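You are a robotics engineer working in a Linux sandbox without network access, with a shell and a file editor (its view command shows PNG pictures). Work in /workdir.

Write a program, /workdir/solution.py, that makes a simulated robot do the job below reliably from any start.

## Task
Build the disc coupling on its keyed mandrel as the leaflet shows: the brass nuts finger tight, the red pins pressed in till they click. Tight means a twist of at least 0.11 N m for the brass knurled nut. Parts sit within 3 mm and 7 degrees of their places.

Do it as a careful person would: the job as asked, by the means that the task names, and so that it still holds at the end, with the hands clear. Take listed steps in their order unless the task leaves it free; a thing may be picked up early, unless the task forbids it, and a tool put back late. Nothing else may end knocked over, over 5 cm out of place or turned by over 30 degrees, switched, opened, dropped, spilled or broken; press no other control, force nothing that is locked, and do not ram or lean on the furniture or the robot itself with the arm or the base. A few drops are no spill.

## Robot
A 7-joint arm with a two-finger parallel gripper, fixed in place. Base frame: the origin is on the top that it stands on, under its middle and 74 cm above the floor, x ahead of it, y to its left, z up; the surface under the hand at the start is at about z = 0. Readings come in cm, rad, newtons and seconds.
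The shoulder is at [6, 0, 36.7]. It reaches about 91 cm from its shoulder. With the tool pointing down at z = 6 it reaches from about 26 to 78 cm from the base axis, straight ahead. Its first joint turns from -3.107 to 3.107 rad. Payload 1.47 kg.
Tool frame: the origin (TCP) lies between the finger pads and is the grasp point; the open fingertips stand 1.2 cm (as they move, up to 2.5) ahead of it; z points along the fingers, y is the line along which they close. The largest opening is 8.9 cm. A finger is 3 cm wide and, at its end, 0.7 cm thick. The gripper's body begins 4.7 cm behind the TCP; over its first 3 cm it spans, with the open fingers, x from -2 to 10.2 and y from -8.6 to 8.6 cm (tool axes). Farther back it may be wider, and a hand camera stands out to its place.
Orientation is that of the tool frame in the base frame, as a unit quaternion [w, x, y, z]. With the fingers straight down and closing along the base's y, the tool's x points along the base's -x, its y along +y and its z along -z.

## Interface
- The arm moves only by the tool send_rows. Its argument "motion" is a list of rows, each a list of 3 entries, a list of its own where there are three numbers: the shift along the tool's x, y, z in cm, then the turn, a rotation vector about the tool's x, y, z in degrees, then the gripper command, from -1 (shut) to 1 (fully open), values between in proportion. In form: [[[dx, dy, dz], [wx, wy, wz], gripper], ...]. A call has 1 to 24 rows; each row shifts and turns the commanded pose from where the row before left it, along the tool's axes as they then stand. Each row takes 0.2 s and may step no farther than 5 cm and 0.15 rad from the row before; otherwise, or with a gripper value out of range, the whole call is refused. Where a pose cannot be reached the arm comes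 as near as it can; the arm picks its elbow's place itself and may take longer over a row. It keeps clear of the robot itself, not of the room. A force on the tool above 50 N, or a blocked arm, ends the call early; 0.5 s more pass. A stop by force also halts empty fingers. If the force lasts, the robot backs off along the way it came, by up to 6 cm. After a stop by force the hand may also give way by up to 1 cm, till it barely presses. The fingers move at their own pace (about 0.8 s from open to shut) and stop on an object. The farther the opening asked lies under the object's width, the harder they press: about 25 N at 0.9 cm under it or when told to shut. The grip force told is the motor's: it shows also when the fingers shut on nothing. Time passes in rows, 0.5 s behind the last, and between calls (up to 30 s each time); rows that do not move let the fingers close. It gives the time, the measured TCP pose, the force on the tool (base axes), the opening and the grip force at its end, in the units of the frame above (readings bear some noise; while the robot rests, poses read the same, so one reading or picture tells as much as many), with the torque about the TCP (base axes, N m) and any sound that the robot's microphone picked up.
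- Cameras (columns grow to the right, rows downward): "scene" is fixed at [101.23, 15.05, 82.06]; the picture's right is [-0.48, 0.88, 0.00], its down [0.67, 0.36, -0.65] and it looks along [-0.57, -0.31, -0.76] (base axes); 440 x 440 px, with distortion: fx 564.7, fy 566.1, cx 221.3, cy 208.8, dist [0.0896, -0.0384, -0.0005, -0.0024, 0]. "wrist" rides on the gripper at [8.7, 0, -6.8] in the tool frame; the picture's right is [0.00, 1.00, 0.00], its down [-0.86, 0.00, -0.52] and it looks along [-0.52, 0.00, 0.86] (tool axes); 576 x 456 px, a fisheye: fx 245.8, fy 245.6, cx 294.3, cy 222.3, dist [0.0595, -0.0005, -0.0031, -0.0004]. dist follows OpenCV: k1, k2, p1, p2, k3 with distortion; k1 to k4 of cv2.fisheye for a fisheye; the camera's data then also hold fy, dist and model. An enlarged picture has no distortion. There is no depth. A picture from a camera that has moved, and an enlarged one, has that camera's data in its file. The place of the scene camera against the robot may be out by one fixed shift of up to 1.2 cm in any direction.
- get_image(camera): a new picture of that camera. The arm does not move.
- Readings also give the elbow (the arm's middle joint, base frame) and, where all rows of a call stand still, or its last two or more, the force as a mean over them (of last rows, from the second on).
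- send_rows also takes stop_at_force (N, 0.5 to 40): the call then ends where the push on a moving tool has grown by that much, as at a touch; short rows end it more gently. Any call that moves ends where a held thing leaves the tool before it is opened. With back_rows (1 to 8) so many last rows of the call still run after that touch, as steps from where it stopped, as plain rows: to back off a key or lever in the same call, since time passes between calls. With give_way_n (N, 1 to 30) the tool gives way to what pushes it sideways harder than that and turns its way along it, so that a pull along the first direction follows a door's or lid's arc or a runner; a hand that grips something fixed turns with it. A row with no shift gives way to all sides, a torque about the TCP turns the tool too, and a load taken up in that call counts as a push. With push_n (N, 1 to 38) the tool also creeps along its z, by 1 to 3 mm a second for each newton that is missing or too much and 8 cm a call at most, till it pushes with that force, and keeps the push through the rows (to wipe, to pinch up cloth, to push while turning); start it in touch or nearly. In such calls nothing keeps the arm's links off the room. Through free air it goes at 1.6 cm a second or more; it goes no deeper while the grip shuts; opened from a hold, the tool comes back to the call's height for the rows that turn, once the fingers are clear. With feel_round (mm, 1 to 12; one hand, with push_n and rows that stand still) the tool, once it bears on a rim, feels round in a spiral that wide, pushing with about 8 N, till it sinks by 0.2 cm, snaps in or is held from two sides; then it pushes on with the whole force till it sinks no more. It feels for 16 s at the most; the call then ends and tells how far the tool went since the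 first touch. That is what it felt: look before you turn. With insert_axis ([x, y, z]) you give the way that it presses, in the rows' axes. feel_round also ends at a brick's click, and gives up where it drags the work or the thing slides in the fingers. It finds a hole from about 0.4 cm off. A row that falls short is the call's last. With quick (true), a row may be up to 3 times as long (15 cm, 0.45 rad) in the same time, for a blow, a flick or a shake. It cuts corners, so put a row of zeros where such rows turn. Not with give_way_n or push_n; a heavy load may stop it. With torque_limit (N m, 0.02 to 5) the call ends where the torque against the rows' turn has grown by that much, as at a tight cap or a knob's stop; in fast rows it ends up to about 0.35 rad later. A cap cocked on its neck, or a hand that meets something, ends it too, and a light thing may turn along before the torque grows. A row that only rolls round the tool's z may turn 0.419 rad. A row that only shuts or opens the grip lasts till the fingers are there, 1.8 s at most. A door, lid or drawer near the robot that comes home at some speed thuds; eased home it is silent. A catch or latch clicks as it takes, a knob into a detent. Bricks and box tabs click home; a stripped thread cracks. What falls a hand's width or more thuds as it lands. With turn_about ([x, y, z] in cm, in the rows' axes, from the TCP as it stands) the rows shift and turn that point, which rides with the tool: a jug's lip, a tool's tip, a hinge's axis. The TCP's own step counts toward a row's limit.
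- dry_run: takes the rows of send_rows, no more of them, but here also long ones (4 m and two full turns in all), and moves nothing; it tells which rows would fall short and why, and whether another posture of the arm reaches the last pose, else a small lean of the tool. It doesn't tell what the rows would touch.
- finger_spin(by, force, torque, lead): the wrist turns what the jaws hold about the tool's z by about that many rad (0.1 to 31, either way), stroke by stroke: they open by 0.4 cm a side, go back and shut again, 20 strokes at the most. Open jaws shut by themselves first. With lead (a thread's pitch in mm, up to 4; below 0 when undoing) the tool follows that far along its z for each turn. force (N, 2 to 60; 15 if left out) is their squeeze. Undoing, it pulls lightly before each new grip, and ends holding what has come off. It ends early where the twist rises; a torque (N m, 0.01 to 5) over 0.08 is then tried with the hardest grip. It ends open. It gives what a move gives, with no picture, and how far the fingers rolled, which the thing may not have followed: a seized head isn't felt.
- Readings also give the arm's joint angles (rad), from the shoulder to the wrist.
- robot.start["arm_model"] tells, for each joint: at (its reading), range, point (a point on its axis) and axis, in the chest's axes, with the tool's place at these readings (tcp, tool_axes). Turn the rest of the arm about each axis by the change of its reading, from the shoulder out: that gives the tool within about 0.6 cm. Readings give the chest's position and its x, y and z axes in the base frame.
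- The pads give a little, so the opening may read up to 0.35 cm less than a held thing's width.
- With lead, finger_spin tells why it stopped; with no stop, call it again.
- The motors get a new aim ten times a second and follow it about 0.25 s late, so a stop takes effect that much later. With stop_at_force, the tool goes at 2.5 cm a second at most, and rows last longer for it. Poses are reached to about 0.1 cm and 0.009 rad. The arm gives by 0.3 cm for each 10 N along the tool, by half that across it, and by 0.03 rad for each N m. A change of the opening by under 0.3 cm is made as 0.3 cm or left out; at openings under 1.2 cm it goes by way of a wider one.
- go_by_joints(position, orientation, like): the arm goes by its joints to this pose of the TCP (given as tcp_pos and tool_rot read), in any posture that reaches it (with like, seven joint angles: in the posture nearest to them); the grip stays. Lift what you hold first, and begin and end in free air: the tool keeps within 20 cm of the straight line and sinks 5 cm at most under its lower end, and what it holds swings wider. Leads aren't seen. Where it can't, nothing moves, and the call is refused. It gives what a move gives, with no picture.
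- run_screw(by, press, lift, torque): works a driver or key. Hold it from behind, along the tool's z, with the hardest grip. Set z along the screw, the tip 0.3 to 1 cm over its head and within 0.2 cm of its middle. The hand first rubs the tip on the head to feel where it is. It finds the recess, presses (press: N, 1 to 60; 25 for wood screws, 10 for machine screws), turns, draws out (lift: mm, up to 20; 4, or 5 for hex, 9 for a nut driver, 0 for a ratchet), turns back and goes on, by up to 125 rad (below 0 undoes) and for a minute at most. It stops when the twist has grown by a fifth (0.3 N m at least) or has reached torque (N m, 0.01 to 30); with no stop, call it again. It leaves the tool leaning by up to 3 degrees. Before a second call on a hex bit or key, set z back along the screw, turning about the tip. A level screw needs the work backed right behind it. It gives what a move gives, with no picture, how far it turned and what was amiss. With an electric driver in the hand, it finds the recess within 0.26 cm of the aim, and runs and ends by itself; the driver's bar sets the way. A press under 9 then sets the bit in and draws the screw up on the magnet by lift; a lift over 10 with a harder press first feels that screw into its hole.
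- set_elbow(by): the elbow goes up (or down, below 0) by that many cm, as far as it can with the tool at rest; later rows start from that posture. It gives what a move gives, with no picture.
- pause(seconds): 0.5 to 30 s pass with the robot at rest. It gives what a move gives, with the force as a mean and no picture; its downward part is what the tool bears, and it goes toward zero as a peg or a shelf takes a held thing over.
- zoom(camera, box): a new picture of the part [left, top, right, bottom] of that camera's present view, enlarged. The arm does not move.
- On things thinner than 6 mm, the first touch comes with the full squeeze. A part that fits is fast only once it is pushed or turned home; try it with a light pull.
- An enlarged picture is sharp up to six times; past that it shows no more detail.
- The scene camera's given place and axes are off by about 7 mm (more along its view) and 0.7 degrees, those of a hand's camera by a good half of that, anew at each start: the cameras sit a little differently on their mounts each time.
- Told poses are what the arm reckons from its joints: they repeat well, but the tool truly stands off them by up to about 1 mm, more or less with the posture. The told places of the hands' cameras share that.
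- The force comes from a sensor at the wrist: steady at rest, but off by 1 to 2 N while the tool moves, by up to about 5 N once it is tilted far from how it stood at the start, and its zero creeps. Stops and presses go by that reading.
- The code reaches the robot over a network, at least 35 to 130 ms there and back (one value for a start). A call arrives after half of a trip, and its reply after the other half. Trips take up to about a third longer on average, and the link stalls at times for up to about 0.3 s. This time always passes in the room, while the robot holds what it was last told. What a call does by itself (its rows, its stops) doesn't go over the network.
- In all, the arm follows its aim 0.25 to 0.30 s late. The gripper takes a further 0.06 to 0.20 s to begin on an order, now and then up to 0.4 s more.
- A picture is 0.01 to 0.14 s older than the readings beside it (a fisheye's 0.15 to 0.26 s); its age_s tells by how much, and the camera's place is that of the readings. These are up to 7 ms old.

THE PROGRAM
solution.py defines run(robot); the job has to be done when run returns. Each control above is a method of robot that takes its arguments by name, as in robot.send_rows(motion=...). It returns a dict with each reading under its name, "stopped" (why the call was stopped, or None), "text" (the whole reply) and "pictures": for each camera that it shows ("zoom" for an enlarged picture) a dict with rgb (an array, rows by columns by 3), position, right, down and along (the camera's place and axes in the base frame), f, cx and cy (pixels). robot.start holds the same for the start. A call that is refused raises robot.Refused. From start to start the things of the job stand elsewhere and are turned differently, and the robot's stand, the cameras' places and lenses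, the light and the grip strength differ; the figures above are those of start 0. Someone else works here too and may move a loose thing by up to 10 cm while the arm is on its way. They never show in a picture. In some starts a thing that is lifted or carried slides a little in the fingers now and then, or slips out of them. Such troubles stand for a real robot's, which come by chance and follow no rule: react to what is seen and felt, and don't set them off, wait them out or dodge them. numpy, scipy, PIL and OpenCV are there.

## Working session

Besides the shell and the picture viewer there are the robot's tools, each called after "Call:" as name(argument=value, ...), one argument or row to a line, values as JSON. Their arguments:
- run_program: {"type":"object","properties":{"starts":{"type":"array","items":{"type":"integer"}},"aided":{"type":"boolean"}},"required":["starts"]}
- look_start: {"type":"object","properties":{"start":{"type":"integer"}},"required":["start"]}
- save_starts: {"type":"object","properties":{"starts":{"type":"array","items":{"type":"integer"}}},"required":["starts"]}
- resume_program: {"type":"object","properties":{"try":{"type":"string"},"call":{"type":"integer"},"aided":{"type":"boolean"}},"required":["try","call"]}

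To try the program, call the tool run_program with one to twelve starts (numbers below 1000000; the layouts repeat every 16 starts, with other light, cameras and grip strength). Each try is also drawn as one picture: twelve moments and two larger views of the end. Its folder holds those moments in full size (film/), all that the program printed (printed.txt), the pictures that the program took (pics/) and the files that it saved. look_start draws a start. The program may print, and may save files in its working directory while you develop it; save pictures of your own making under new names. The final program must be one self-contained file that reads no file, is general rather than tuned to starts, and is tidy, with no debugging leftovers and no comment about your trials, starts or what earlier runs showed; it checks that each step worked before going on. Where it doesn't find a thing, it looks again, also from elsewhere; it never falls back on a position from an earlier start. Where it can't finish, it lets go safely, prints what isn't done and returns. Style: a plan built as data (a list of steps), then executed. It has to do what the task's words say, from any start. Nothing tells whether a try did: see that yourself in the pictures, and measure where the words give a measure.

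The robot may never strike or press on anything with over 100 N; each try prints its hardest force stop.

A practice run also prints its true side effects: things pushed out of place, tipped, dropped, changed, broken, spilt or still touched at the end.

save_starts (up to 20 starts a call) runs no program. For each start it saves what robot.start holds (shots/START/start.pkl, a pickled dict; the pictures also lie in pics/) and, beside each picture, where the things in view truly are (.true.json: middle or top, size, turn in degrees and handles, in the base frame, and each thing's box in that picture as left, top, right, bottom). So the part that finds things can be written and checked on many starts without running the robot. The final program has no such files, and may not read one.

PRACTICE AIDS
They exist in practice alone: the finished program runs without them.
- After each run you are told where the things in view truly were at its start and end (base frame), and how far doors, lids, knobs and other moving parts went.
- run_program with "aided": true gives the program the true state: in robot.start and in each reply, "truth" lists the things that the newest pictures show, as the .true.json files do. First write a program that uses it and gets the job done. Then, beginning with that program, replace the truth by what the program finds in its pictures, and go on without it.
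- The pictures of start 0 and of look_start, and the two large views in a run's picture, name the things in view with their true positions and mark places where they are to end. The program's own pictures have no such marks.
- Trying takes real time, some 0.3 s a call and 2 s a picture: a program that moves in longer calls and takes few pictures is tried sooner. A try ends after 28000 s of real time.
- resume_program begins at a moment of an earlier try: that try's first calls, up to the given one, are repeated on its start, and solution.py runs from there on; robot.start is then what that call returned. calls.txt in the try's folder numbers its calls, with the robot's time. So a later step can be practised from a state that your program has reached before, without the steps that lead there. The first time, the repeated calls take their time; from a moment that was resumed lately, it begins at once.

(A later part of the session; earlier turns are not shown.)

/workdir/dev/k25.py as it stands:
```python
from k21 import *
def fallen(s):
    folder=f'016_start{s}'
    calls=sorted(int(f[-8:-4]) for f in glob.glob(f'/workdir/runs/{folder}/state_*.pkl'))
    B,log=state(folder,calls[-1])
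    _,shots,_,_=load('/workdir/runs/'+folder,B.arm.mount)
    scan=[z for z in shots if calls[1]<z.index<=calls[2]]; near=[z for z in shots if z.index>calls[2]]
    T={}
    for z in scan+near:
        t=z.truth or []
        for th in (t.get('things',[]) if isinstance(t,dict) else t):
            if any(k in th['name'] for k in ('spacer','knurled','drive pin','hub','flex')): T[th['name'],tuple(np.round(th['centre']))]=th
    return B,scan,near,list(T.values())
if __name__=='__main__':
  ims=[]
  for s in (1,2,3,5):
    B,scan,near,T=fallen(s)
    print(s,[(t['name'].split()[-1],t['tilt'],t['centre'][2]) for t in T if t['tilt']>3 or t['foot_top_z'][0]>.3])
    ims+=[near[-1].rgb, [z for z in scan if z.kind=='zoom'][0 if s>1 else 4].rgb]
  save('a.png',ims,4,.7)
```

```bash
cd /workdir; cat src/f_plan.py src/g_scout.py
```

```text
# ---------------------------------------------------------------- keeping clear

CRUISE, FOLDED_REACH, ELBOW_ASIDE = 6.5, 24, 1.3
POISE = (-0.36, 0.0, 2.42, 0.0, 0.8)


class Bench:
    """What is known of the bench: the mandrel, what is built on it and what lies about."""

    def __init__(self, plate):
        self.mandrel, self.built, self.loose = Part("mandrel", plate), [], []
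        self.grid = Grid(plate[:3, 3], 66, 0.4)
        self.relief = np.full((self.grid.size, self.grid.size), TALLEST, np.float32)
        self.tint = self.open = self.first_sight = None
        self.mirages = []

    @property
    def parts(self):
        return [self.mandrel, *self.built, *self.loose]

    def guides(self, kind):
        """The built parts by which a part of this kind is aimed, its base first."""
        stack = [self.mandrel, *self.built]
        return stack[[part.kind for part in stack].index(JOINTS[kind].base):]

    def seat(self, kind, slot, base=None):
        """Where a part belongs, given where its base is seen.

        The drilled hub shares the play of the key between the mandrel and the ring.
        """
        base = self.guides(kind)[0].pose if base is None else base
        play = wrap(yaw_of(base) - yaw_of(self.mandrel.pose)) * (kind == "drilled hub")
        return seat(kind, slot, base) @ turn(z=-0.15 * play)

    def height_of(self, part):
        """How far a built part stands above its seat."""
        return part.pose[2, 3] - self.seat(part.kind, part.slot)[2, 3]

    def free_slots(self, kind, shoulder):
        """The slots still to be filled; the nearest comes last, so it can serve as a holder."""
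        slots = sorted(range(len(JOINTS[kind].angles)),
                       key=lambda slot: gap(self.seat(kind, slot), frame(shoulder)))
        taken = [part.slot for part in self.built if part.kind == kind]
        return [slot for slot in slots[1:] + slots[:1] if slot not in taken]

    def take_stock(self, wide_shots, close_ups):
        """Finds the loose parts anew, and the relief of whatever else stands there."""
        self.tint = bench_tint(wide_shots, self.mandrel.pose)
        self.loose = [part for part in self.loose if part.slot is not None]
        self.map_relief(wide_shots + close_ups)
        self.loose += find_parts(close_ups, self.mandrel.pose, self.tint, self.is_open)
        for kind in self.lacking().elements() if self.first_sight else ():
            self.find_fallen(kind, close_ups)
        self.first_sight = self.first_sight or close_ups
        self.map_relief(wide_shots + close_ups)

    def lacking(self):
        """How many parts of each kind are neither built in nor known to lie about."""
        return (Counter({kind: len(joint.angles) for kind, joint in JOINTS.items()})
                - Counter(part.kind for part in self.parts))

    def find_fallen(self, kind, shots):
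        """Looks for a part, in any stance, wherever something new has turned up."""
        known, rated = [part for part in self.parts if part.kind in JOINTS], []
        spots = (self.ground(spot) for spot in
                 newcomers(shots, self.first_sight, self.mandrel.pose, 1 if kind in WAIST else 3)
                 if self.open[self.grid.index(spot)] and not any(p.covers(spot) for p in known))
        for rank, spot in enumerate(islice(spots, 8)):
            if views := facing(shots, spot + UP)[:3]:
                pose, quality = identify(kind, spot, views, self.bodies_near(frame(spot)))
                doubts = rank + 8 * sum(gap(pose, mirage) < 1.5 for mirage in self.mirages)
                if quality > 0.45:
                    keyed = "hub" in kind and not Part(kind, pose).tilt
                    rated.append((quality - 0.03 * doubts,
                                  turn_to_keyway(pose, views) if keyed else pose))
        if rated:
            trace("fallen", kind, [round(r[0], 2) for r in rated])
            self.loose.append(Part(kind, max(rated, key=lambda pair: pair[0])[1]))

    def bodies_near(self, pose, without=None):
        return [part.body for part in self.parts
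                if part is not without and gap(part.pose, pose) < 12]

    def map_relief(self, shots):
        known = np.vstack([STAND.skin, *(part.points for part in self.parts)])
        self.relief, self.open = carve(self.grid, shots, self.tint, self.mandrel.pose, known)

    def ground(self, place):
        """The point under a place on the bench, the plate or a block."""
        tops = [part.shape.solids[0][2] for part in self.parts if part.kind not in JOINTS
                and part.shape.covers(apply(inverse(part.pose), [*place[:2], 0]), 0)]
        return np.array([*place[:2], max(tops, default=0.0)])

    def is_open(self, place):
        on_plate = self.mandrel.shape.covers(apply(inverse(self.mandrel.pose), place), 0)
        return self.open[self.grid.index(place)] and not on_plate


class Obstacles:
    """How high things stand on a patch of the bench, when grown by various margins."""

    def __init__(self, bench, parts, grid):
        self.grid, self.grown = grid, {}
        self.heights = bench.relief[bench.grid.index(grid.points(0))]
        for part in parts:
            points = part.points
            np.maximum.at(self.heights, grid.index(points), points[:, 2])
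        self.heights[[0, -1]] = self.heights[:, [0, -1]] = 0

    def headroom(self, points, margin):
        """The least height of the points over what stands within `margin` of them."""
        if margin not in self.grown:
            x, y = self.grid.stencil(margin + 1e-6)
            self.grown[margin] = cv2.dilate(self.heights, np.uint8(np.hypot(x, y) < margin + 0.03))
        return (points[..., 2] - self.grown[margin][self.grid.index(points)]).min()


class Planner:
    """Chooses grasps and ways that the arm can reach and that touch nothing."""

    SQUEEZES = [(0.7, 1.5, 0.0), (0.4, 1.0, 0.7), (0.2, 0.6, 2.0)]

    def __init__(self, model, bench, parts):
        self.model, self.bench, self.parts, self.patches = model, bench, parts, {}
        self.wide = Obstacles(bench, parts, bench.grid)

    def near(self, place):
        key = tuple(np.rint(place[:2] / 6))
        if key not in self.patches:
            self.patches[key] = Obstacles(self.bench, self.parts, Grid(6 * np.array(key), 28, 0.1))
        return self.patches[key]

    def tightness(self, pose, openings):
        """A cost for how little room the hand has at a pose; infinite if it would touch."""
        fingers, rest = (apply(pose, np.vstack(cloud))
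                         for cloud in zip(*(hand_points(round(w, 1)) for w in openings)))
        obstacles = self.near(pose[:3, 3])
        for finger_margin, margin, cost in self.SQUEEZES:
            if (obstacles.headroom(fingers, finger_margin) > 0.09
                    and obstacles.headroom(rest, margin) > margin):
                return cost
        return np.inf

    def arm_is_clear(self, joints):
        poses, points, _ = self.model.forward(np.atleast_2d(joints))
        flange = poses[:, :3, 3] - 24 * poses[:, :3, 2]
        links = [np.linspace(points[:, 5], end, 4) for end in (flange, points[:, [3, 5]].mean(1))]
        links = np.reshape(links, (-1, 3))
        links = links[np.hypot(*(links - self.model.shoulder)[:, :2].T) > 22]
        return not len(links) or self.wide.headroom(links, 5.5) > 5.5

    def rank(self, poses, openings, costs):
        """Yields (index, cost, joints) for the usable poses, the best first."""
        costs = np.array([cost + self.tightness(pose, widths) if np.isfinite(cost) else cost
                          for pose, widths, cost in zip(poses, openings, costs)])
        roomy = np.flatnonzero(np.isfinite(costs))
        if len(roomy):
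            joints, strain = self.model.solve(np.array(poses)[roomy])
            reach = np.hypot(*self.model.wrist(np.array(poses)[roomy])[:, :2].T)
            total = (costs[roomy] + strain + 0.15 * abs(joints[:, 6])
                     + 0.8 * np.clip(FOLDED_REACH - reach, 0, None))
            for k in np.argsort(total)[:np.isfinite(total).sum()]:
                pose, cloud = poses[roomy[k]], hand_cloud(max(openings[roomy[k]]))
                heights = np.linspace(self.shortfall(pose, cloud) + 1, -0.3, 5)
                postures, arrived = self.model.descend(np.array([raised(pose, z) for z in heights]),
                                                       np.tile(joints[k], (5, 1)))
                if all(arrived & (abs(postures[:, 2]) < ELBOW_ASIDE)) and self.arm_is_clear(postures):
                    yield roomy[k], total[k], joints[k]

    def shortfall(self, poses, cloud):
        """By how much points that ride with the tool are too low for travel at these poses."""
        poses = np.reshape(poses, (-1, 4, 4))
        points = cloud @ poses[:, :3, :3].transpose(0, 2, 1) + poses[:, None, :3, 3]
        return max(0.0, 2.2 - self.wide.headroom(points, 2.0), CRUISE - points[..., 2].min())

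    def way_is_clear(self, first, last, cloud):
        joints = np.linspace(first, last, int(abs(last - first).max() / 0.02) + 2)
        return (self.shortfall(self.model.forward(joints)[0], cloud) < 0.8
                and self.arm_is_clear(joints))

    def postures_above(self, joints):
        """Postures to pass through on the way from or to the given one."""
        pose = self.model.forward(joints[None])[0][0]
        bearing = np.arctan2(pose[1, 3], pose[0, 3] - self.model.shoulder[0])
        found = [self.model.follow(raised(pose, height), joints) for height in (5, 12, 22)]
        return [*(posture for posture in found if posture is not None),
                np.array([bearing, *POISE, joints[6]])]

    def routes(self, first, last, cloud):
        """Yields clear ways between two postures, as lists of postures, the shortest first."""
        stops = np.array([first, last, *self.postures_above(first), *self.postures_above(last)])
        lengths = abs(stops[:, None, :6] - stops[:, :6]).max(axis=2) + 0.05
        is_clear = lru_cache(lambda begin, end: self.way_is_clear(stops[begin], stops[end], cloud))
        ways = [[0, *via, 1] for count in range(4)
                for via in permutations(range(2, len(stops)), count)]
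        for way in sorted(ways, key=lambda way: lengths[way[:-1], way[1:]].sum()):
            if all(map(is_clear, way, way[1:])):
                yield stops[way[1:]]

    def free_spots(self, near):
        """Places on the bare bench with room round them, in easy reach and not far off."""
        grid = self.bench.grid
        points, bare = grid.points(0)[..., :2], (self.wide.heights < 0.1) & self.bench.open
        room = grid.cell * cv2.distanceTransform(bare.astype(np.uint8), cv2.DIST_L2, 5)
        reach, detour, from_plate = (np.linalg.norm(points - place[:2], axis=2) for place in
                                     (self.model.shoulder, near, self.bench.mandrel.middle))
        score = (20 + np.minimum(room, 8) - 0.04 * detour - 0.15 * abs(from_plate - 16)
                 - 0.3 * np.clip(abs(reach - 48) - 10, 0, None))
        return [grid.place(*cell) for cell in grid.peaks(score * (room > 3.5), 0, 6, 8)]


# ---------------------------------------------------------------- grasps

# To turn a part over, the hand tilts by `tip` before it sets the part down.
Grasp = namedtuple("Grasp", "pose width opening cost fit_to_place tip", defaults=[0.0])
LEANS = [(10, 0.2), (15, 0.5), (20, 0.7), (20, 1.1), (35, 1.1)]


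def pinch(point, floor, width, heading, tilt=0.0, offset=0.0, cost=0.0, fit_to_place=True,
          slack=0.9, roll=0.0):
    """A grasp round `point` with the fingers' lowest corner at the height `floor`.

    The point lies `offset` from the middle of the pads, towards the camera.
    """
    to_corner = FINGER_HALF_WIDTH + offset * np.sign(tilt)
    depth = (point[2] - floor - to_corner * abs(np.sin(tilt))) / np.cos(tilt)
    pose = (frame(point) @ hand_down(heading) @ turn(x=roll) @ turn(y=tilt)
            @ shift(-offset, 0, depth - tip_depth(width)))
    return Grasp(pose, width, min(width + slack, MAX_OPENING), cost if depth > 0.12 else np.inf,
                 fit_to_place)


def grasps(part, north):
    """The ways to take hold of a part as it lies; some only serve to move it elsewhere."""
    headings, yaw = north + np.arange(0, 360, 15) * DEG, yaw_of(part.pose)
    leaning = [(side * tilt * DEG, -side * offset, 1 + tilt / 20)
               for tilt, offset in LEANS for side in (-1, 1)]
    if part.tilt in (LYING, PROPPED):
        return list(lying_grasps(part))
    if part.tilt == TOPPLED:
        return list(righting_grasps(part))
    if part.kind == "studded hub":
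        return [pinch(apply(part.pose, (*polar(1.28, arm), 2.35)), 1.3 - abs(tilt) / 30, 7.04,
                      yaw + arm + side * np.pi / 2, tilt * DEG, cost=abs(tilt) / 8, slack=1.6)
                for arm, side, tilt in product(STUD_SIDE, (-1, 1), (0, -10, 10, -20, 20))]
    if part.kind == "drilled hub":
        return [pinch(apply(part.pose, (0, 0, 2.2)), 1.25, 3.8, heading, tilt, offset, cost)
                for heading in headings for tilt, offset, cost in [(0, 0, 0), *leaning[:6]]]
    if part.kind == "flex ring":
        return [pinch(apply(part.pose, (*polar(BOLT_CIRCLE, bush), 0.9)), 0.47, 1.4,
                      yaw + bush + np.pi + aside, tilt, offset, cost + 0.5 * abs(aside))
                for bush, aside in product(KEY_SIDE, np.arange(-150, 181, 30) * DEG)
                for tilt, offset, cost in [(0, 0, 0), *leaning[:8]]]
    point, nut = part.middle + 0.2 * UP, part.kind == "brass nut"
    holds = [(0, offset, 2 * abs(offset)) for offset in (0, -0.55, 0.55, -1.1, 1.1)] + leaning
    found = [pinch(point + 0.2 * nut * UP, point[2] - 0.45, 2 * RADIUS[part.kind], heading, tilt,
                   offset, cost + 3 * (slack < 0.9), not (part.tilt or nut and offset), slack)
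             for heading, (tilt, offset, cost), slack in product(headings, holds, (0.9, 0.5))]
    if part.tilt == INVERTED:
        found += [pinch(part.middle, part.middle[2] - 0.35, 2 * RADIUS[part.kind], heading, 0,
                        -1.1, -4, False)._replace(tip=55 * DEG) for heading in headings]
    return found


def righting_grasps(hub):
    """Grasps of a toppled hub by the flanks of its raised arm."""
    end = max(apply(hub.pose, [(*polar(4.7, arm), HUB_HEIGHT - FLANGE / 2) for arm in STUD_SIDE]),
              key=lambda point: point[2])
    for side, tilt in product((1, -1), (31, 24, 38)):
        hand = hand_down(hub.heading + (side < 0) * np.pi, side * tilt * DEG)
        yield Grasp(frame(end) @ hand @ shift(z=1.5 - tip_depth(2.25)), 2.25, 3.5,
                    abs(tilt - 31) / 10, False, -side * TOPPLED * DEG)


def lying_grasps(part):
    """Grasps of a pin or sleeve on its side: by its sides, or a pin by its shank or its ends.

    To be stood up, it is held with the fingers slanting towards its lower end.
    """
    ahead, pitch = part.heading, np.arcsin(-part.pose[2, 2])
    holds = [(part.middle, 2 * RADIUS[part.kind], 0.0, 0.0)]
    if part.kind == "red pin":
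        holds += [(apply(part.pose, (0, 0, 0.9)), 0.6, 0.0, 4.0),
                  (apply(part.pose, (0, 0, PIN_LENGTH / 2)), PIN_LENGTH, np.pi / 2, 4.0)]
    for (point, width, across, extra), side, tilt, offset, (under, slack) in product(
            holds, (1, -1), np.arange(-40, 61, 10) * DEG, (-1.25, -1.1, -0.6, 0, 0.6, 1.1, 1.25),
            [(0.55, 0.9), (0.32, 0.55)]):
        slant = side * tilt - pitch
        to_place = not extra and side > 0 and slant > 34 * DEG and offset == -1.1
        cost = abs(slant - 50 * DEG) * 3 if to_place else 0.5 + abs(tilt) + abs(offset) / 2
        grasp = pinch(point, point[2] - under, width, ahead + across + (side < 0) * np.pi, tilt,
                      offset, cost + extra + 3 * (slack < 0.9), to_place, slack,
                      -0.6 * side * pitch * bool(across))
        yield grasp if clasps(grasp, part) else grasp._replace(cost=np.inf)


def clasps(grasp, part):
    """Whether nothing wider than the grasp comes between the pads."""
    x, y, z = apply(inverse(grasp.pose), part.points).T
    between = (abs(x) < FINGER_HALF_WIDTH + 0.15) & (z < tip_depth(grasp.width) + 0.15)
    return not (abs(y[between]) > grasp.width / 2 + 0.25).any()


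# ---------------------------------------------------------------- where parts go

# A part's slots lie at `angles` on a circle of `radius`, `rise` above the foot of its base.
# It first meets its guide `entry` above the seat and is let go of `release` above the seat.
Joint = namedtuple("Joint", "base radius angles rise entry release")
RING_SEAT = HUB_HEIGHT + BUSH_HEIGHT
JOINTS = {
    "studded hub": Joint("mandrel", 0, [0], PLATE_TOP, MANDREL_TOP - PLATE_TOP, 0),
    "spacer bush": Joint("studded hub", BOLT_CIRCLE, STUD_SIDE, HUB_HEIGHT, 2.1, 0),
    "flex ring": Joint("studded hub", 0, [0], RING_SEAT, 1.1, 0),
    "brass nut": Joint("studded hub", BOLT_CIRCLE, STUD_SIDE, RING_SEAT + RING_THICKNESS, 0.8, 0.55),
    "drilled hub": Joint("studded hub", 0, [0], RING_SEAT + RING_HEIGHT, 1.3, 0),
    "red pin": Joint("drilled hub", BOLT_CIRCLE, KEY_SIDE, FLANGE - PIN_SHANK, PIN_SHANK, 0.9)}


def release_height(part):
    """Slanting fingers cannot take a spacer all the way down, so it slides the rest."""
    return JOINTS[part.kind].release + 0.9 * (part.kind == "spacer bush" and part.tilt == LYING)


def seat(kind, slot, base):
    """Where a part belongs, given the pose of the part that it goes on."""
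    joint = JOINTS[kind]
    return base @ shift(*polar(joint.radius, joint.angles[slot]), joint.rise)


def like_turns(kind):
    """The turns about its axis that make no difference to a part."""
    if kind in WAIST:
        return [turn(z=angle) for angle in np.arange(0, 360, 15) * DEG]
    return [turn(z=angle) for angle in (KEY_SIDE if kind == "flex ring" else [0])]


def nominal_seat(kind, slot, plate):
    base = JOINTS[kind].base
    return seat(kind, slot, plate if base == "mandrel" else nominal_seat(base, 0, plate))


# ---------------------------------------------------------------- moving and looking

SURVEY_HEIGHT = 32
NEAR_VIEWS = [(-13, 0), (-13, 25), (13, 25), (13, 0), (13, -25), (-13, -25)]
FAR_VIEWS = [(-13, 42), (13, 42), (34, 22), (34, 0), (34, -22), (13, -42), (-13, -42)]


class Missing(Setback):
    """A part is not where it was thought to be."""


class Scout:
    """Takes the hand about the bench and keeps track of what is where."""

    def __init__(self, robot):
        self.arm, self.bench = Arm(robot), Bench(shift(40))
        self.load = self.held = None

    def planner(self, without=(), extra=()):
        parts = [part for part in self.bench.parts if part not in without]
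        return Planner(self.arm.model, self.bench, [*parts, *extra])

    def riders(self):
        """Points of the hand and of what it holds, in the tool frame."""
        load = [apply(self.held, self.load.shape.skin[::9])] if self.load else []
        return np.vstack([hand_cloud(self.arm.opening), *load])

    def rise(self, extra=0.0):
        """Goes straight up till the hand is clear of all things."""
        height = self.planner().shortfall(self.arm.pose, self.riders()) + extra
        if height > 0.3:
            self.arm.glide(raised(self.arm.pose, height), step=1.0)

    def travel(self, pose, joints):
        """Goes to the pose, or as far above it as is needed to stay clear of all things."""
        self.rise()
        planner, cloud = self.planner(), self.riders()
        last = self.arm.model.follow(raised(pose, planner.shortfall(pose, cloud)), joints)
        for skipped in (0, 2, 4, 6) if last is not None else ():
            for route in islice(planner.routes(self.arm.joints, last, cloud), skipped, skipped + 1):
                with suppress(Refusal):
                    for posture in route:
                        self.arm.swing(posture)
                    return
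        raise Refusal("there is no clear way for the arm")

    def go_to_any(self, choices):
        """Travels to the first of some (pose, joints) that the arm can get to."""
        for pose, joints in islice(choices, 5):
            with suppress(Refusal):
                self.travel(pose, joints)
                self.arm.settle()
                return pose
        raise Refusal("the arm cannot get there")

    def visit(self, poses, costs):
        """Goes to the best of several viewpoints."""
        joints, strain = self.arm.model.solve(poses)
        order = np.argsort(strain + costs)[:np.isfinite(strain).sum()]
        self.go_to_any((poses[best], joints[best]) for best in order)

    def overlook(self, place):
        """Brings the camera high over a place, or as near to that as the arm reaches."""
        shoulder = self.arm.model.shoulder[:2]
        away = place[:2] - shoulder
        bearing, poses, costs = np.arctan2(away[1], away[0]), [], []
        for reach, aside in product(np.arange(28, 82, 4), np.arange(-120, 121, 60) * DEG):
            pose = hand_down(bearing + aside, 25 * DEG)
            pose[:2, 3] = shoulder + polar(reach, bearing) - (pose @ self.arm.camera)[:2, 3]
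            poses.append(raised(pose, SURVEY_HEIGHT))
            costs.append(abs(reach - np.hypot(*away)) / 4 + 0.2 * abs(aside))
        self.visit(poses, costs)

    def sides(self, place):
        """Yields each time that the camera has come to another side of a place."""
        away = place - self.arm.model.shoulder
        for heading in np.arctan2(away[1], away[0]) + np.array([0, THIRD, -THIRD]):
            with suppress(Refusal):
                self.visit([shift(*place[:2], 14) @ hand_down(heading)], [0])
                yield

    def plate_candidates(self):
        pictures = self.arm.robot.start["pictures"]
        yield from plate_guesses([Shot(picture, Mount()) for picture in pictures.values()])
        for bearing in np.array([0, -60, -120, 60, 120]) * DEG:
            self.overlook(np.array(polar(55, bearing)))
            yield from plate_guesses([self.arm.picture()])

    def find_mandrel(self):
        for guess in self.plate_candidates():
            self.bench = Bench(guess)
            self.overlook(guess[:3, 3])
            shot = self.arm.close_up(guess[:3, 3], 10)
            fit = max((locate_plate(guess @ turn(z=yaw), shot, 3) for yaw in (0, np.pi / 2)),
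                      key=lambda fit: fit.quality)
            if fit.quality > 0.5:
                self.bench = Bench(levelled(fit.pose))
                return shot
        raise Setback("the mandrel is nowhere to be seen")

    def scan(self, views):
        """Wide and enlarged pictures from over places that are given in the plate's frame."""
        wide_shots, close_ups = [], []
        for place in apply(self.bench.mandrel.pose, [(*view, 0) for view in views]):
            with suppress(Refusal):
                self.overlook(place)
                if self.arm.opening < MAX_OPENING - 0.5:
                    self.arm.jaws(MAX_OPENING)
                wide_shots.append(self.arm.picture())
                close_ups.append(self.arm.close_up(place, 20))
        if not wide_shots:
            raise Setback("the bench could not be looked over")
        return wide_shots, close_ups

    def survey(self):
        """Finds the mandrel and the parts, and calibrates the camera on the way."""
        shots = [self.find_mandrel()]
        mandrel, mount = self.bench.mandrel, self.arm.mount
        wide_shots, close_ups = self.scan(NEAR_VIEWS)
        shots += close_ups
        mandrel.pose = calibrate(mount, mandrel.pose, shots).pose
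        self.bench.take_stock(wide_shots, close_ups)
        shots += [self.arm.close_up(mandrel.points[::50]) for _ in self.sides(mandrel.middle)]
        mandrel.pose = turn_to_key(calibrate(mount, mandrel.pose, shots).pose, shots)

    def look_again(self):
        """Surveys the loose parts anew; farther out too, unless all of them show."""
        wide_shots, close_ups = [], []
        for views in (NEAR_VIEWS, FAR_VIEWS):
            for gathered, more in zip((wide_shots, close_ups), self.scan(views)):
                gathered += more
            self.bench.take_stock(wide_shots, close_ups)
            trace("looked again", dict(self.bench.lacking()), [(p.kind[:5], p.tilt, p.middle.round(1).tolist()) for p in self.bench.loose if p.kind in JOINTS])
            if not self.bench.lacking():
                return

    def pinpoint(self, part):
        """Locates a loose part closely from where the hand is; it may rest another way up."""
        shot = self.arm.close_up(part.points[::20], 1.0)
        others = self.bench.bodies_near(part.pose, part)
        fit = locate_loose(part, [shot], others)
        if part.kind == "brass nut" or part.kind in WAIST and fit.quality < 0.7:
            if part.slot is None:
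                other = identify(part.kind, self.bench.ground(part.middle), [shot], others)
            else:
                other = locate(part.body, [shot], dict.fromkeys(range(3), (0.4, 0.1)),
                               [0.15, 0.15, 0.15, 0.05, 0.05, 0.1], others)
            fit = other if other.quality > fit.quality + 0.05 else fit
        trace("pinpoint", part.kind, fit.quality, (fit.pose - part.pose)[:3, 3], part.tilt, Part(part.kind, fit.pose).tilt, shot=shot, body=Body(part.shape, fit.pose))
        if fit.quality < 0.4:
            self.bench.loose.remove(part)
            self.bench.mirages.append(part.pose)
            raise Missing(f"the {part.kind} is not where it was")
        part.pose = fit.pose

    def check_grip(self):
        self.arm.settle()
        if self.arm.opening < 0.3:
            kind, self.load = self.load.kind, None
            raise Missing(f"the {kind} has slipped out of the fingers")

    def check_load(self):
        """Measures how the held part sits in the fingers, and whether it has slid."""
        self.check_grip()
        arm, part = self.arm, self.load
        body, pivot = Body(part.shape, arm.pose @ self.held), arm.pose @ shift(z=2)
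        shot = arm.close_up(apply(body.pose, part.shape.skin[::20]), 0.8)
        slight = [0.3, 0.05, 0.06, 0.01, 0.01, 0.05]
        fit = locate(body, [shot], {0: (0.1, 0.1)}, slight, pivot=pivot)
        slid = locate(body, [shot], {0: (0.9, 0.1), 2: (0.9, 0.1), 4: (24 * DEG, 3 * DEG)},
                      [0.6, 0.05, 0.6, 0.01, 0.2, 0.05], pivot=pivot)
        trace("held", part.kind, fit.quality, untwist(inverse(pivot) @ fit.pose @ inverse(body.pose) @ pivot), slid.quality, untwist(inverse(pivot) @ slid.pose @ inverse(body.pose) @ pivot), arm.opening, shot=shot, body=Body(part.shape, fit.pose))
        fit = slid if slid.quality > fit.quality + 0.07 else fit
        if fit.quality < 0.45:
            raise Setback(f"the {part.kind} sits askew in the fingers")
        self.held = inverse(arm.pose) @ fit.pose

    def sight(self, parts):
        """An enlarged picture of parts of the stack, past what the hand holds."""
        shot = self.arm.close_up(np.vstack([part.points[::40] for part in parts]), 0.3)
        if self.load:
            shot.blockers.append(Body(self.load.shape, self.arm.pose @ self.held))
        return shot

    def fit_stack(self, parts, shots):
        """Where the first of some built parts seems to be, as the arm stands now.

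        The key lets the parts swivel a little, which is noted.
        """
        body, mandrel = joined(parts), self.bench.mandrel
        others = [] if mandrel in parts else [mandrel.body]
        fit = locate(body, shots, {0: (0.15, 0.15), 1: (0.15, 0.15), 5: (10 * DEG, 2 * DEG)},
                     [0.15, 0.15, 0.07, 0.003, 0.003, 0.1], others)
        trace("stack", parts[0].kind, fit.quality, untwist(inverse(body.pose) @ fit.pose), shot=shots[-1], body=Body(body.shape, fit.pose))
        if fit.quality < 0.35:
            raise Setback(f"the {parts[0].kind} is not seen in its place")
        swivel = turn(z=yaw_of(fit.pose) - yaw_of(body.pose))
        for part in parts if others else ():
            part.pose = mandrel.pose @ swivel @ inverse(mandrel.pose) @ part.pose
        return fit.pose

    def sighting(self, part, lean):
        """Whether a built part, leaning by up to `lean`, shows from here; its height is noted."""
        stack = self.bench.guides(part.kind)
        with suppress(Setback):
            shot = self.sight(stack)
            seen = self.fit_stack(stack, [shot]) @ inverse(stack[0].pose) @ part.pose
            across = 0.03 if part.kind in WAIST else 0.1
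            fit = locate(Body(part.shape, seen), [shot],
                         {0: (0, 0.1), 2: (1.4, 0.07), 3: (lean, 4 * DEG), 4: (lean, 4 * DEG)},
                         [across, across, 1, 0.02 + lean / 2, 0.02 + lean / 2, 0.05],
                         self.bench.bodies_near(part.pose, part))
            trace("sighting", part.kind, fit.quality, untwist(inverse(seen) @ fit.pose), "height", fit.pose[2, 3] - seen[2, 3] + self.bench.height_of(part), shot=shot, body=Body(part.shape, fit.pose))
            rise = fit.pose[2, 3] - seen[2, 3]
            if fit.quality > 0.55 and self.bench.height_of(part) + rise > -0.4:
                part.pose = raised(part.pose, rise)
                return True
        return False

    def is_seated(self, part, allowance, lean=0.0):
        """Whether a built part stands no higher than that over its seat, as seen from any side."""
        self.rise()
        self.arm.settle()
        seen = False
        for _ in chain([None], self.sides(self.bench.mandrel.middle)):
            if self.sighting(part, lean):
                seen = True
                if self.bench.height_of(part) < allowance:
                    return True
        if not seen:
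            self.bench.built.remove(part)
            raise Missing(f"the {part.kind} is not in its place")
        return False
```

```bash
cd /workdir; cat src/h_builder.py src/i_plan.py
```

```text
# ---------------------------------------------------------------- handling parts

class Unreachable(Setback):
    """A grasp is beyond the arm; another may do."""


class Handler(Scout):
    """Picks parts up and sets them down."""

    def __init__(self, robot):
        super().__init__(robot)
        self.failed, self.hold = [], None

    def distrust(self, hold):
        """A cost for the likeness of a grasp to those that have failed."""
        return sum(1.5 + 2.5 * (hold.pose[:3, 0] @ pose[:3, 0] > 0.85) for pose in self.failed
                   if gap(hold.pose, pose) < 1.5 and lean_between(hold.pose, pose) < 5 * DEG)

    def options(self, part, planner, to_place=False):
        """Yields (cost, index, grasp, joints) for the usable grasps of a part, the best first."""
        holds = grasps(part, yaw_of(self.bench.mandrel.pose))
        costs = [np.inf if to_place and not hold.fit_to_place else hold.cost + self.distrust(hold)
                 for hold in holds]
        openings = [(hold.width, hold.opening) for hold in holds]
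        for index, cost, joints in planner.rank([hold.pose for hold in holds], openings, costs):
            yield cost, index, holds[index], joints

    def descend(self, target, force=4):
        """Goes down to the pose, pausing short of it; tells whether nothing stopped the hand."""
        return all(self.arm.glide(raised(target, height), step=0.5, stop_at_force=force)
                   for height in (0.5, 0) if self.arm.pose[2, 3] > target[2, 3] + height + 0.1)

    def pick(self, part, index, joints):
        arm, north = self.arm, yaw_of(self.bench.mandrel.pose)
        hold = grasps(part, north)[index]
        self.failed.append(hold.pose)
        self.rise()
        arm.jaws(hold.opening)
        try:
            self.go_to_any([(hold.pose, joints)])
        except Refusal:
            raise Unreachable(f"the hand cannot get over the {part.kind} that way") from None
        expected = part.pose
        self.pinpoint(part)
        if lean_between(expected, part.pose) > 15 * DEG:
            raise Unreachable(f"the {part.kind} rests otherwise than it seemed")
        hold = grasps(part, north)[index]
        if not arm.can_glide(hold.pose):
            trace("unreachable", hold.pose[:3, 3], arm.joints)
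            raise Unreachable(f"the hand cannot get down to the {part.kind} that way")
        if not self.descend(hold.pose) and arm.pose[2, 3] > hold.pose[2, 3] + 0.2:
            raise Missing(f"the hand met something over the {part.kind}")
        trace("at grasp", untwist(inverse(hold.pose) @ arm.pose), arm.force)
        arm.jaws(0)
        trace("shut", arm.opening, hold.width, arm.force)
        self.bench.loose.remove(part)
        if not -0.4 < arm.opening - hold.width < 0.2:
            arm.jaws(hold.opening)
            raise Missing(f"the fingers did not close on the {part.kind}")
        self.failed.pop()
        self.load, self.hold, self.held = part, hold, inverse(arm.pose) @ part.pose
        self.held[1, 3], part.slot = (inverse(hold.pose) @ part.pose)[1, 3], None
        arm.glide(raised(arm.pose, 1.2), step=0.3)
        trace("lifted", arm.force, arm.opening)
        self.rise()
        self.check_grip()

    def let_go(self):
        self.load = None
        self.arm.jaws(self.hold.width + 0.6)

    def parking(self, planner):
        """Yields (pose, joints) to set the held part down at, such that it is easy to take."""
        part, width = self.load, self.hold.width
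        tool = frame(rotation=self.hold.pose[:3, :3]) @ turn(y=self.hold.tip)
        middle = apply(tool @ self.held, (0, 0, WAIST.get(part.kind, 0)))
        fingers = [hand_points(round(opening, 1))[0] for opening in (width, width + 0.6)]
        lowest = apply(tool, np.vstack([self.riders(), *fingers]))[:, 2].min()
        tool = shift(*-middle[:2], 0.1 - lowest) @ tool
        moves = [shift(*spot) @ turn(z=angle) for spot in planner.free_spots(self.arm.pose[:3, 3])
                 for angle in np.arange(0, 360, 30) * DEG]
        costs = np.arange(len(moves)) / 60
        if part.tilt in (LYING, PROPPED):
            again = pinch((0, 0, 0.7), 0.15, 1.4, part.heading, 55 * DEG, -1.1).pose
            usable = planner.rank([move @ again for move in moves], [(1.4, 2.3)] * len(moves), costs)
            costs = np.full(len(moves), np.inf)
            for index, cost, _ in islice(usable, 30):
                costs[index] = cost
        for index, _, joints in planner.rank([move @ tool for move in moves],
                                             [(width, width + 0.6)] * len(moves), costs):
            yield moves[index] @ tool, joints

    def set_down(self):
        """Stands or lays the held part on a free spot of the bench, or else where it was."""
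        part, back = self.load, (self.hold.pose, self.arm.model.solve([self.hold.pose])[0][0])
        pose = self.go_to_any([*islice(self.parking(self.planner()), 4), back])
        self.descend(raised(pose, -0.15), force=3)
        trace("set down", part.kind, (self.arm.pose - pose)[:3, 3], self.arm.force, self.arm.reply["stopped"], self.arm.pose[:3, 3])
        self.check_grip()
        tilt, part.pose = LYING if part.tilt == PROPPED else part.tilt, self.arm.pose @ self.held
        if tilt and not self.hold.tip:
            part.pose = resting(part.kind, self.bench.ground(part.middle), part.heading, tilt).pose
        elif not tilt:
            part.pose = raised(levelled(part.pose), self.bench.ground(part.middle)[2])
        self.let_go()
        self.bench.loose.append(part)
        self.rise()
        if self.hold.tip:
            raise Missing(f"the {part.kind} has been turned over and has to be found anew")

    def relocate(self, part):
        """Moves a part to where it is easier to take; tells whether it has any grasp."""
        for _, index, _, joints in islice(self.options(part, self.planner([part])), 1):
            trace("relocate", part.kind, part.middle)
            self.pick(part, index, joints)
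            self.set_down()
            return True
        return False

    def make_room(self):
        """Moves away the small parts that could hardly be reached once the stack stands."""
        if self.bench.lacking():
            self.look_again()
        plate = self.bench.mandrel.pose
        stack = [Part(kind, nominal_seat(kind, slot, plate))
                 for kind, joint in JOINTS.items() for slot in range(len(joint.angles))]
        for part in sorted(self.bench.loose, key=lambda part: -gap(part.pose, plate)):
            if part.kind in WAIST and gap(part.pose, plate) < 13:
                movable = [other for other in self.bench.loose if other.kind in JOINTS]
                if next(self.options(part, self.planner(movable, stack)), [np.inf])[0] > 4:
                    self.relocate(part)

    def deliveries(self, part, slot, held, width, planner):
        """Yields (cost, turn, joints) for the ways to bring a held part to its seat."""
        place = raised(self.bench.seat(part.kind, slot), release_height(part))
        turns = like_turns(part.kind)
        for index, cost, joints in planner.rank(
                [place @ like @ inverse(held) for like in turns],
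                [(width, width + 0.6)] * len(turns), [0] * len(turns)):
            yield cost, turns[index], joints

    def holds_to_fit(self, part, slot):
        """Yields (cost, part, index, joints) for good grasps that also serve to fit the part."""
        planner, best = self.planner([part]), 6.0
        for cost, index, hold, joints in islice(self.options(part, planner, True), 12):
            if cost > best - 0.3:
                return
            held = inverse(hold.pose) @ part.pose
            cost += next(self.deliveries(part, slot, held, hold.width, planner), [np.inf])[0]
            if cost < best:
                best = cost
                yield cost, part, index, joints

    def fetch(self, kind):
        """Picks up a part, moving things first if need be; returns the slot that it can go to."""
        for _ in range(8):
            parts = [part for part in self.bench.loose if part.kind == kind]
            parts = [part for part in parts if part.slot is not None] or parts
            if not parts:
                raise Missing(f"no {kind} is to be seen")
            with suppress(Unreachable):
                for slot in self.bench.free_slots(kind, self.arm.model.shoulder):
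                    holds = [hold for part in parts for hold in self.holds_to_fit(part, slot)]
                    if holds:
                        trace("fetch", kind, slot, min(hold[0] for hold in holds))
                        self.pick(*min(holds, key=lambda hold: hold[0])[1:])
                        return slot
                in_the_way = [other for other in self.bench.loose
                              if other.kind in JOINTS and 0 < gap(other.pose, parts[0].pose) < 9]
                if not any(self.relocate(part) for part in parts + in_the_way):
                    break
        raise Missing(f"no {kind} can be taken hold of")


# ---------------------------------------------------------------- building

TWIST_AIMED_AT, LEAST_TWIST, THREAD_PITCH_MM = 0.16, 0.12, 1.0
PRESS_FORCES = (24, 32, 40)
# How high a pin that has wedged in its hole may stand, and how far lean, to be pressed in.
PIN_WEDGED = (1.9, 8 * DEG)
FEELERS = [(0, 0), (0, 0), *(polar(radius, k * np.pi / 3 + radius * 5)
                            for radius in (0.15, 0.3) for k in range(6))]


class Builder(Handler):
    """Fits and fastens the parts."""

    def aim(self, kind, slot):
        """Brings the held part over its seat; returns the pose that it is to take there."""
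        guides, entry = self.bench.guides(kind), JOINTS[kind].entry
        place = self.bench.seat(kind, slot)
        ways = self.deliveries(self.load, slot, self.held, self.hold.width, self.planner())
        pose = self.go_to_any((place @ like @ inverse(self.held), joints) for _, like, joints in ways)
        like = inverse(place) @ pose @ self.held
        self.check_load()
        shots = [self.sight(guides)]
        goal = self.bench.seat(kind, slot, self.fit_stack(guides, shots)) @ like
        if not self.arm.glide(raised(goal, entry + 1) @ inverse(self.held), 0.5, stop_at_force=4):
            self.check_grip()
            raise Setback(f"the {kind} met something on its way down")
        self.check_load()
        shots.append(self.sight(guides))
        return self.bench.seat(kind, slot, self.fit_stack(guides, shots)) @ like

    def insert(self, kind, slot):
        """Lowers the held part along its guide, feeling round if it catches on the top."""
        arm, entry, release = self.arm, JOINTS[kind].entry, release_height(self.load)
        goal, bottom = self.aim(kind, slot), release - 0.15
        for offset in FEELERS:
            seated = shift(*offset) @ goal @ inverse(self.held)
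            for height in (0.6, 0.25):
                arm.glide(raised(seated, entry + height), step=0.3)
            trace("poised", (arm.pose - seated)[:3, 3], arm.force)
            arm.glide(raised(seated, max(entry - 1.3, bottom)), 0.12, stop_at_force=9)
            trace("entered", (arm.pose - seated)[:3, 3], arm.force, arm.reply["stopped"])
            if not arm.reply["stopped"] and entry - 1.3 > bottom:
                arm.glide(raised(seated, bottom), 0.25, stop_at_force=9)
                trace("lowered", (arm.pose - seated)[:3, 3], arm.force, arm.reply["stopped"])
            if kind not in WAIST:
                self.check_load()
            height = (arm.pose @ self.held - goal)[2, 3]
            if height < release + 0.25:
                return
            arm.glide(raised(arm.pose, entry + 1 - height), step=0.4)
            self.check_load()
        raise Setback(f"the {kind} does not go on")

    def spin(self, angle):
        """Turns the nut between the fingers; returns the twist at which it stopped, or zero."""
        text = self.arm.command("finger_spin", by=angle, force=15, torque=TWIST_AIMED_AT,
                                lead=THREAD_PITCH_MM)["text"]
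        self.arm.aimed, self.arm.grip = self.arm.pose, 2 * self.arm.opening / MAX_OPENING - 1
        trace("spin", self.arm.pose[:3, 3], self.arm.force, self.arm.reply["time_s"], text[text.find("fingers rolled"):][:300])
        slipped = re.search(r"strokes slip, at about (\d+\.\d+)", text)
        return float(slipped[1]) if slipped else TWIST_AIMED_AT * ("rose to the torque" in text)

    def put_on(self, kind):
        """Takes a part to a slot and leaves it there; a nut is started on its thread."""
        slot = self.fetch(kind)
        part = self.load
        with suppress(Missing):
            self.insert(kind, slot)
            if kind == "brass nut" and self.arm.pose[2, 2] < -0.998:
                self.spin(2 * np.pi)
        self.let_go()
        part.slot, part.pose = slot, raised(self.bench.seat(kind, slot), JOINTS[kind].release)
        self.bench.built.append(part)
        allowed = PIN_WEDGED if kind == "red pin" else (JOINTS[kind].release + 0.35,)
        if not self.is_seated(part, *allowed):
            self.bench.loose.append(self.bench.built.pop())
            raise Setback(f"the {kind} has not gone all the way on")
        if kind not in ("brass nut", "red pin"):
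            part.pose = self.bench.seat(kind, slot)
        return part

    def place(self, kind, number):
        """Sees to it that so many parts of a kind are on the stack; returns the last one.

        A part that can only get to another slot than the one that is due is stood there and
        taken anew.
        """
        if sum(part.kind == kind for part in self.bench.built) < number:
            due = self.bench.free_slots(kind, self.arm.model.shoulder)[0]
            if self.put_on(kind).slot != due:
                self.bench.loose.append(self.bench.built.pop())
                self.put_on(kind)
        return self.bench.built[-1]

    def hover(self, part, height, openings):
        """Brings the upright hand over a built part.

        Returns the tool pose that has the fingertips `height` above the part's seat.
        """
        self.rise()
        self.arm.jaws(openings[0])
        place = self.bench.seat(part.kind, part.slot)
        holds = [shift(z=height + tip_depth(openings[-1])) @ hand_down(heading)
                 for heading in np.arange(0, 360, 30) * DEG]
        ways = self.planner([part]).rank([place @ hold for hold in holds], [openings] * len(holds),
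                                         [0] * len(holds))
        hold = inverse(place) @ self.go_to_any((place @ holds[k], joints) for k, _, joints in ways)
        guides = self.bench.guides(part.kind)
        base = self.fit_stack(guides, [self.sight(guides)])
        return self.bench.seat(part.kind, part.slot, base) @ hold

    def tighten(self, number):
        """Runs a nut down its stud till the twist shows that it is tight."""
        arm, nut = self.arm, self.place("brass nut", number)
        home = self.hover(nut, 0.55, (2.6, 2 * RADIUS[nut.kind]))
        if not self.descend(raised(home, self.bench.height_of(nut))):
            raise Setback("the fingers met something over the nut")
        for _ in range(5):
            twist_reached = self.spin(31)
            if twist_reached:
                break
            follow = max((home - arm.pose)[2, 3] + 0.05, -0.4)
            arm.glide(raised(arm.pose, follow), 0.2, stop_at_force=5)
        self.arm.jaws(2.6)
        if not self.is_seated(nut, 0.3) or twist_reached < LEAST_TWIST:
            raise Setback("the nut is not tight")
        nut.pose = self.bench.seat(nut.kind, nut.slot)

    def press(self, number):
        """Presses a pin in with the shut fingers, harder each time, till it clicks."""
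        arm, pin = self.arm, self.place("red pin", number)
        home = self.hover(pin, PIN_LENGTH, (0,))
        if not self.descend(raised(home, 2.1)):
            raise Setback("the fingers met something over the pin")
        for force in PRESS_FORCES:
            arm.glide(raised(home, 0.3), 0.15, stop_at_force=6)
            trace("touch", (arm.pose - home)[:3, 3], arm.force, arm.reply.get("heard"), bool(arm.reply["stopped"]))
            arm.glide(raised(arm.aimed, -2.5), 0.11, stop_at_force=force)
            clicked = bool(arm.reply.get("heard"))
            trace("press", force, (arm.pose - home)[:3, 3], arm.force, arm.reply.get("heard"), bool(arm.reply["stopped"]))
            arm.glide(raised(home, 2.1), 0.4)
            if clicked:
                break
        if not self.is_seated(pin, 0.35 if clicked else 0.2):
            raise Setback("the pin has not clicked home")
        pin.pose = self.bench.seat(pin.kind, pin.slot)

    def recover(self, setback):
        """Frees the hand and, if a part has gone astray, finds out anew what lies where."""
        try:
            if self.load:
                self.check_grip()
                self.set_down()
        except Missing as loss:
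            setback = loss
        if isinstance(setback, Missing):
            self.look_again()


# ---------------------------------------------------------------- the plan

Step = namedtuple("Step", "name action arguments")
TRIES = 9
PLAN = [
    Step("survey the bench", Builder.survey, ()),
    Step("make room round the mandrel", Builder.make_room, ()),
    Step("fit the studded hub", Builder.place, ("studded hub", 1)),
    *(Step(f"fit spacer bush {n}", Builder.place, ("spacer bush", n)) for n in (1, 2, 3)),
    Step("fit the flex ring", Builder.place, ("flex ring", 1)),
    *(step for n in (1, 2, 3) for step in (
        Step(f"start brass nut {n}", Builder.place, ("brass nut", n)),
        Step(f"tighten brass nut {n}", Builder.tighten, (n,)))),
    Step("fit the drilled hub", Builder.place, ("drilled hub", 1)),
    *(step for n in (1, 2, 3) for step in (
        Step(f"insert red pin {n}", Builder.place, ("red pin", n)),
        Step(f"press red pin {n}", Builder.press, (n,))))]


def attempt(builder, step):
    """Carries a step out, recovering from setbacks; tells whether it worked."""
    setback = None
    for _ in range(TRIES):
        try:
            if setback:
                builder.recover(setback)
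            step.action(builder, *step.arguments)
            return True
        except Setback as new:
            print(f"{step.name}: {new}")
            trace("SETBACK", new)
            setback = new
    return False


def run(robot):
    builder = Builder(robot)
    for index, step in enumerate(PLAN):
        trace("STEP", step.name, builder=builder)
        if not attempt(builder, step):
            print("Not done:", ", ".join(step.name for step in PLAN[index:]))
            break
    with suppress(Setback):
        if builder.load:
            builder.set_down()
        builder.rise(extra=6)
```

```bash
cd /workdir; cat dev/mk.sh; cat dev/harness.py; cat dev/t9.py; cat dev/lg.py; cat dev/k29.py; ls runs/019_start2 runs/019_start2/film | head -40; du -sh runs; df -h . | tail -1; free -g
```

```text
#!/bin/sh
cd /workdir && cat src/[a-z]_*.py dev/harness.py $1 > solution.py && python -c "import solution" && rm -rf __pycache__


# ---- development harness (not part of the final program)
import pickle as _pickle, time as _time, traceback as _traceback, os as _os
_STATE = {"robot": None, "n": 0}


def trace(*items, shot=None, body=None, builder=None):
    calls = len(_STATE["robot"].log) - 1
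    def show(v):
        if isinstance(v, np.ndarray):
            return "[" + " ".join(f"{x:.3f}" if len(v) == 6 and k > 2 else f"{x:.2f}" for k, x in enumerate(v)) + "]"
        return f"{v:.2f}" if isinstance(v, float) else str(v).replace("\n", " | ")
    _STATE["lines"].append(f"{calls} " + " ".join(map(show, items)))
    open("trace.txt", "a").write(_STATE["lines"][-1] + "\n")
    if shot is not None:
        im = (shot.rgb * 255).astype(np.uint8).copy()
        for p in shot.project(apply(body.pose, shot.visible_edges(body)[:, :3])):
            cv2.circle(im, (int(p[0] * 16), int(p[1] * 16)), 16, (255, 0, 255), -1, cv2.LINE_AA, 4)
        cv2.imwrite(f"fit_{calls:04d}_{items[0]}.jpg", im[..., ::-1])
    if builder is not None:
        b = builder.bench
        _pickle.dump(dict(mount=builder.arm.mount.error, plate=b.mandrel.pose, corner=b.grid.corner, tint=b.tint, relief=b.relief.astype(np.float16), open=b.open,
                          built=[(p.kind, p.pose, p.slot) for p in b.built], loose=[(p.kind, p.pose, p.slot) for p in b.loose], grip=builder.arm.grip, step=items[1]),
                     open(f"state_{calls:04d}.pkl", "wb"))


class _Logged:
    def __init__(self, robot):
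        self._robot, self.start, self.Refused, self.log = robot, robot.start, robot.Refused, []
        self.log.append(("start", {}, robot.start))

    def __getattr__(self, name):
        def call(**arguments):
            try:
                reply = getattr(self._robot, name)(**arguments)
            except self._robot.Refused as refusal:
                self.log.append((name, arguments, {"refused": str(refusal)}))
                trace("REFUSED", name, refusal)
                raise
            self.log.append((name, arguments, reply))
            if reply.get("heard"):
                trace("HEARD", reply["heard"])
            if reply.get("stopped") and "as much as was asked" not in reply["stopped"]:
                trace("STOPPED", name, reply["stopped"], reply["tcp_pos"], reply["opening"])
            return reply
        return call


def _harness(main):
    def run(robot):
        logged = _Logged(robot)
        _STATE.update(robot=logged, lines=[])
        began = _time.process_time()
        try:
            main(logged)
        except Exception:
            print(_traceback.format_exc()[-1500:])
        print("cpu", round(_time.process_time() - began, 1), "calls", len(logged.log))
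        _pickle.dump(logged.log, open("log.pkl", "wb"))
    return run


def _resumed(robot, folder, call):
    """A builder in the state saved at `call` of an earlier try, with the arm where it is now."""
    now = robot.start
    robot.start = _pickle.load(open(f"/workdir/runs/{folder}/log.pkl", "rb"))[0][2]
    state = _pickle.load(open(f"/workdir/runs/{folder}/state_{call:04d}.pkl", "rb"))
    builder = Builder(robot)
    builder.arm.note(robot.pause(seconds=0.5))
    builder.arm.aimed, builder.arm.grip, builder.arm.mount.error = builder.arm.pose, state["grip"], state["mount"]
    b = builder.bench = Bench(state["plate"])
    b.grid.corner, b.tint, b.relief, b.open = state["corner"], state["tint"], state["relief"].astype(np.float32), state["open"]
    b.built, b.loose = [Part(*p) for p in state["built"]], [Part(*p) for p in state["loose"]]
    return builder, [s.name for s in PLAN].index(state["step"])


_run, run = run, _harness(run)


_pick, _dropped = Handler.pick, Counter()


def _clumsy(self, part, index, joints):
    staged = part.slot is not None
    _pick(self, part, index, joints)
    if not staged and not _dropped[part.kind] and any(p.kind == JOINTS[part.kind].base for p in self.bench.parts if p not in self.bench.loose):
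        _dropped[part.kind] += 1
        arm = self.arm
        arm.glide(raised(arm.pose, 2))
        rows = arm.rows(arm.pose, raised(arm.pose, 2) @ turn(y=0.1), 1.0)
        wide = float(np.clip(2 * (arm.opening + 0.5) / MAX_OPENING - 1, -1, 1))
        with suppress(Refusal):
            arm.command("send_rows", motion=[[a, w, wide] for a, w, _ in rows])
        arm.aimed = arm.pose
        arm.settle()
        arm.jaws(0)
        trace("DROPPED", part.kind, (arm.pose @ self.held)[:3, 3])
        self.check_grip()


Handler.pick = _clumsy
import pickle,sys,re,glob
d=glob.glob(f'/workdir/runs/{sys.argv[1]}*')[0]
log=pickle.load(open(d+'/log.pkl','rb'))
SKIP=('tool_rot','joint angles','elbow','chest','joints allow','wrist_force','time_s','tcp_pos','wrist_torque','opening','grasp_force','mean force')
def idx(a):
    if '-' in a: x,y=map(int,a.split('-')); return range(x,y+1)
    if a.isdigit(): return [int(a)]
    return [i for i,l in enumerate(log) if l[0]==a]
for a in sys.argv[2:]:
  for i in idx(a):
    n,args,r=log[i]
    ar={k:(len(v) if k=='motion' else v) for k,v in args.items() if k not in('position','orientation','like','camera','box')}
    extra=[l for l in r.get('text','').split('\n') if not l.startswith(SKIP) and n not in('zoom','get_image')]
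    print(i,n,ar,r.get('time_s'),r.get('tcp_pos'),r.get('mean force',r.get('wrist_force')),r.get('wrist_torque'),r.get('opening'),' | '.join(extra)[:330],r.get('refused',''))
from k25 import *
import sys,re
KIND={'spacer bush':'spacer bush','brass knurled nut':'brass nut','red drive pin':'red pin'}
def per_stance(kind,place,shot,others):
    keep=dict(STANCES[kind]); o={}
    for t in keep:
        fits=[locate_loose(resting(kind,place,h*30*DEG,t),[shot],others,.6,15*DEG,1) for h in range(1 if t in(0,180) else 12)]
        fits.sort(key=lambda f:-f.quality)
        o[t]=max(locate_loose(Part(kind,f.pose),[shot],others,.3,6*DEG,1).quality for f in fits[:2])
    return o
def things(z):
    t=z.truth or []; return t.get('things',[]) if isinstance(t,dict) else t
def one(job):
    out=[]
    if isinstance(job,int):
        B,scan,near,T=fallen(job); shots=near[:-3]; plate=B.bench.mandrel
    else:
        calls=sorted(int(f[-8:-4]) for f in glob.glob(f'/workdir/runs/{job}/state_*.pkl'))
        B,log=state(job,calls[1]); _,sh,_,_=load('/workdir/runs/'+job,B.arm.mount)
        idx=[int(l.split()[0]) for l in open(f'/workdir/runs/{job}/trace.txt') if re.match(r'\d+ pinpoint (brass|spacer|red)',l)]
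        shots=[z for z in sh if z.index in idx][:12]
    for z in shots:
        c=np.array(z.rgb.shape[1::-1])/2
        th=[t for t in things(z) if t['name'] in KIND]
        if not th: continue
        t=min(th,key=lambda t:np.linalg.norm(z.project(np.array(t['centre']))-c)); kind=KIND[t['name']]
        if t['centre'][2]>2.5: continue
        p=np.array(t['centre'])
        if kind=='red pin':
            g=Grid(p,2,.05); r=mean_over(from_above(g,[z],.8,lambda s,at:chroma(sample(s.smooth,at)))[...,0].clip(0,.3),disc(.6)(*g.stencil(.7))<0); p=g.place(*np.unravel_index(r.argmax(),r.shape))
        o=per_stance(kind,B.bench.ground(p),z,[B.bench.mandrel.body])
        best=max(o,key=o.get); true=0 if kind=='spacer bush' and t['tilt']==180 else t['tilt']
        out.append(f"{kind[:5]}{t['tilt']}:"+'/'.join(f'{v:.2f}'[1:] for v in o.values())+('' if abs(best-true)<5 else ' WRONG'))
    return f'{job} '+'  '.join(out)
if __name__=='__main__':
  from multiprocessing import Pool
  cv2.setNumThreads(1)
  for l in Pool(2).imap(one,(1,2,3,5,'015_start0','015_start6','015_start11','015_start14')): print(l,flush=True)
runs/019_start2:
calls.txt
film
film.png
fit_0058_pinpoint.jpg
fit_0076_pinpoint.jpg
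fit_0129_pinpoint.jpg
log.pkl
pics
printed.txt
solution.py
state_0000.pkl
state_0052.pkl
state_0072.pkl
trace.txt

runs/019_start2/film:
00_0s.png
01_26s.png
02_75s.png
03_108s.png
04_135s.png
05_169s.png
06_239s.png
07_334s.png
08_456s.png
09_580s.png
10_833s.png
11_1018s.png
2.8G	runs
/dev/vda        252G  4.2G   77G   6% /
               total        used        free      shared  buff/cache   available
Mem:               3           0           3           0           0           3
Swap:              0           0           0
```

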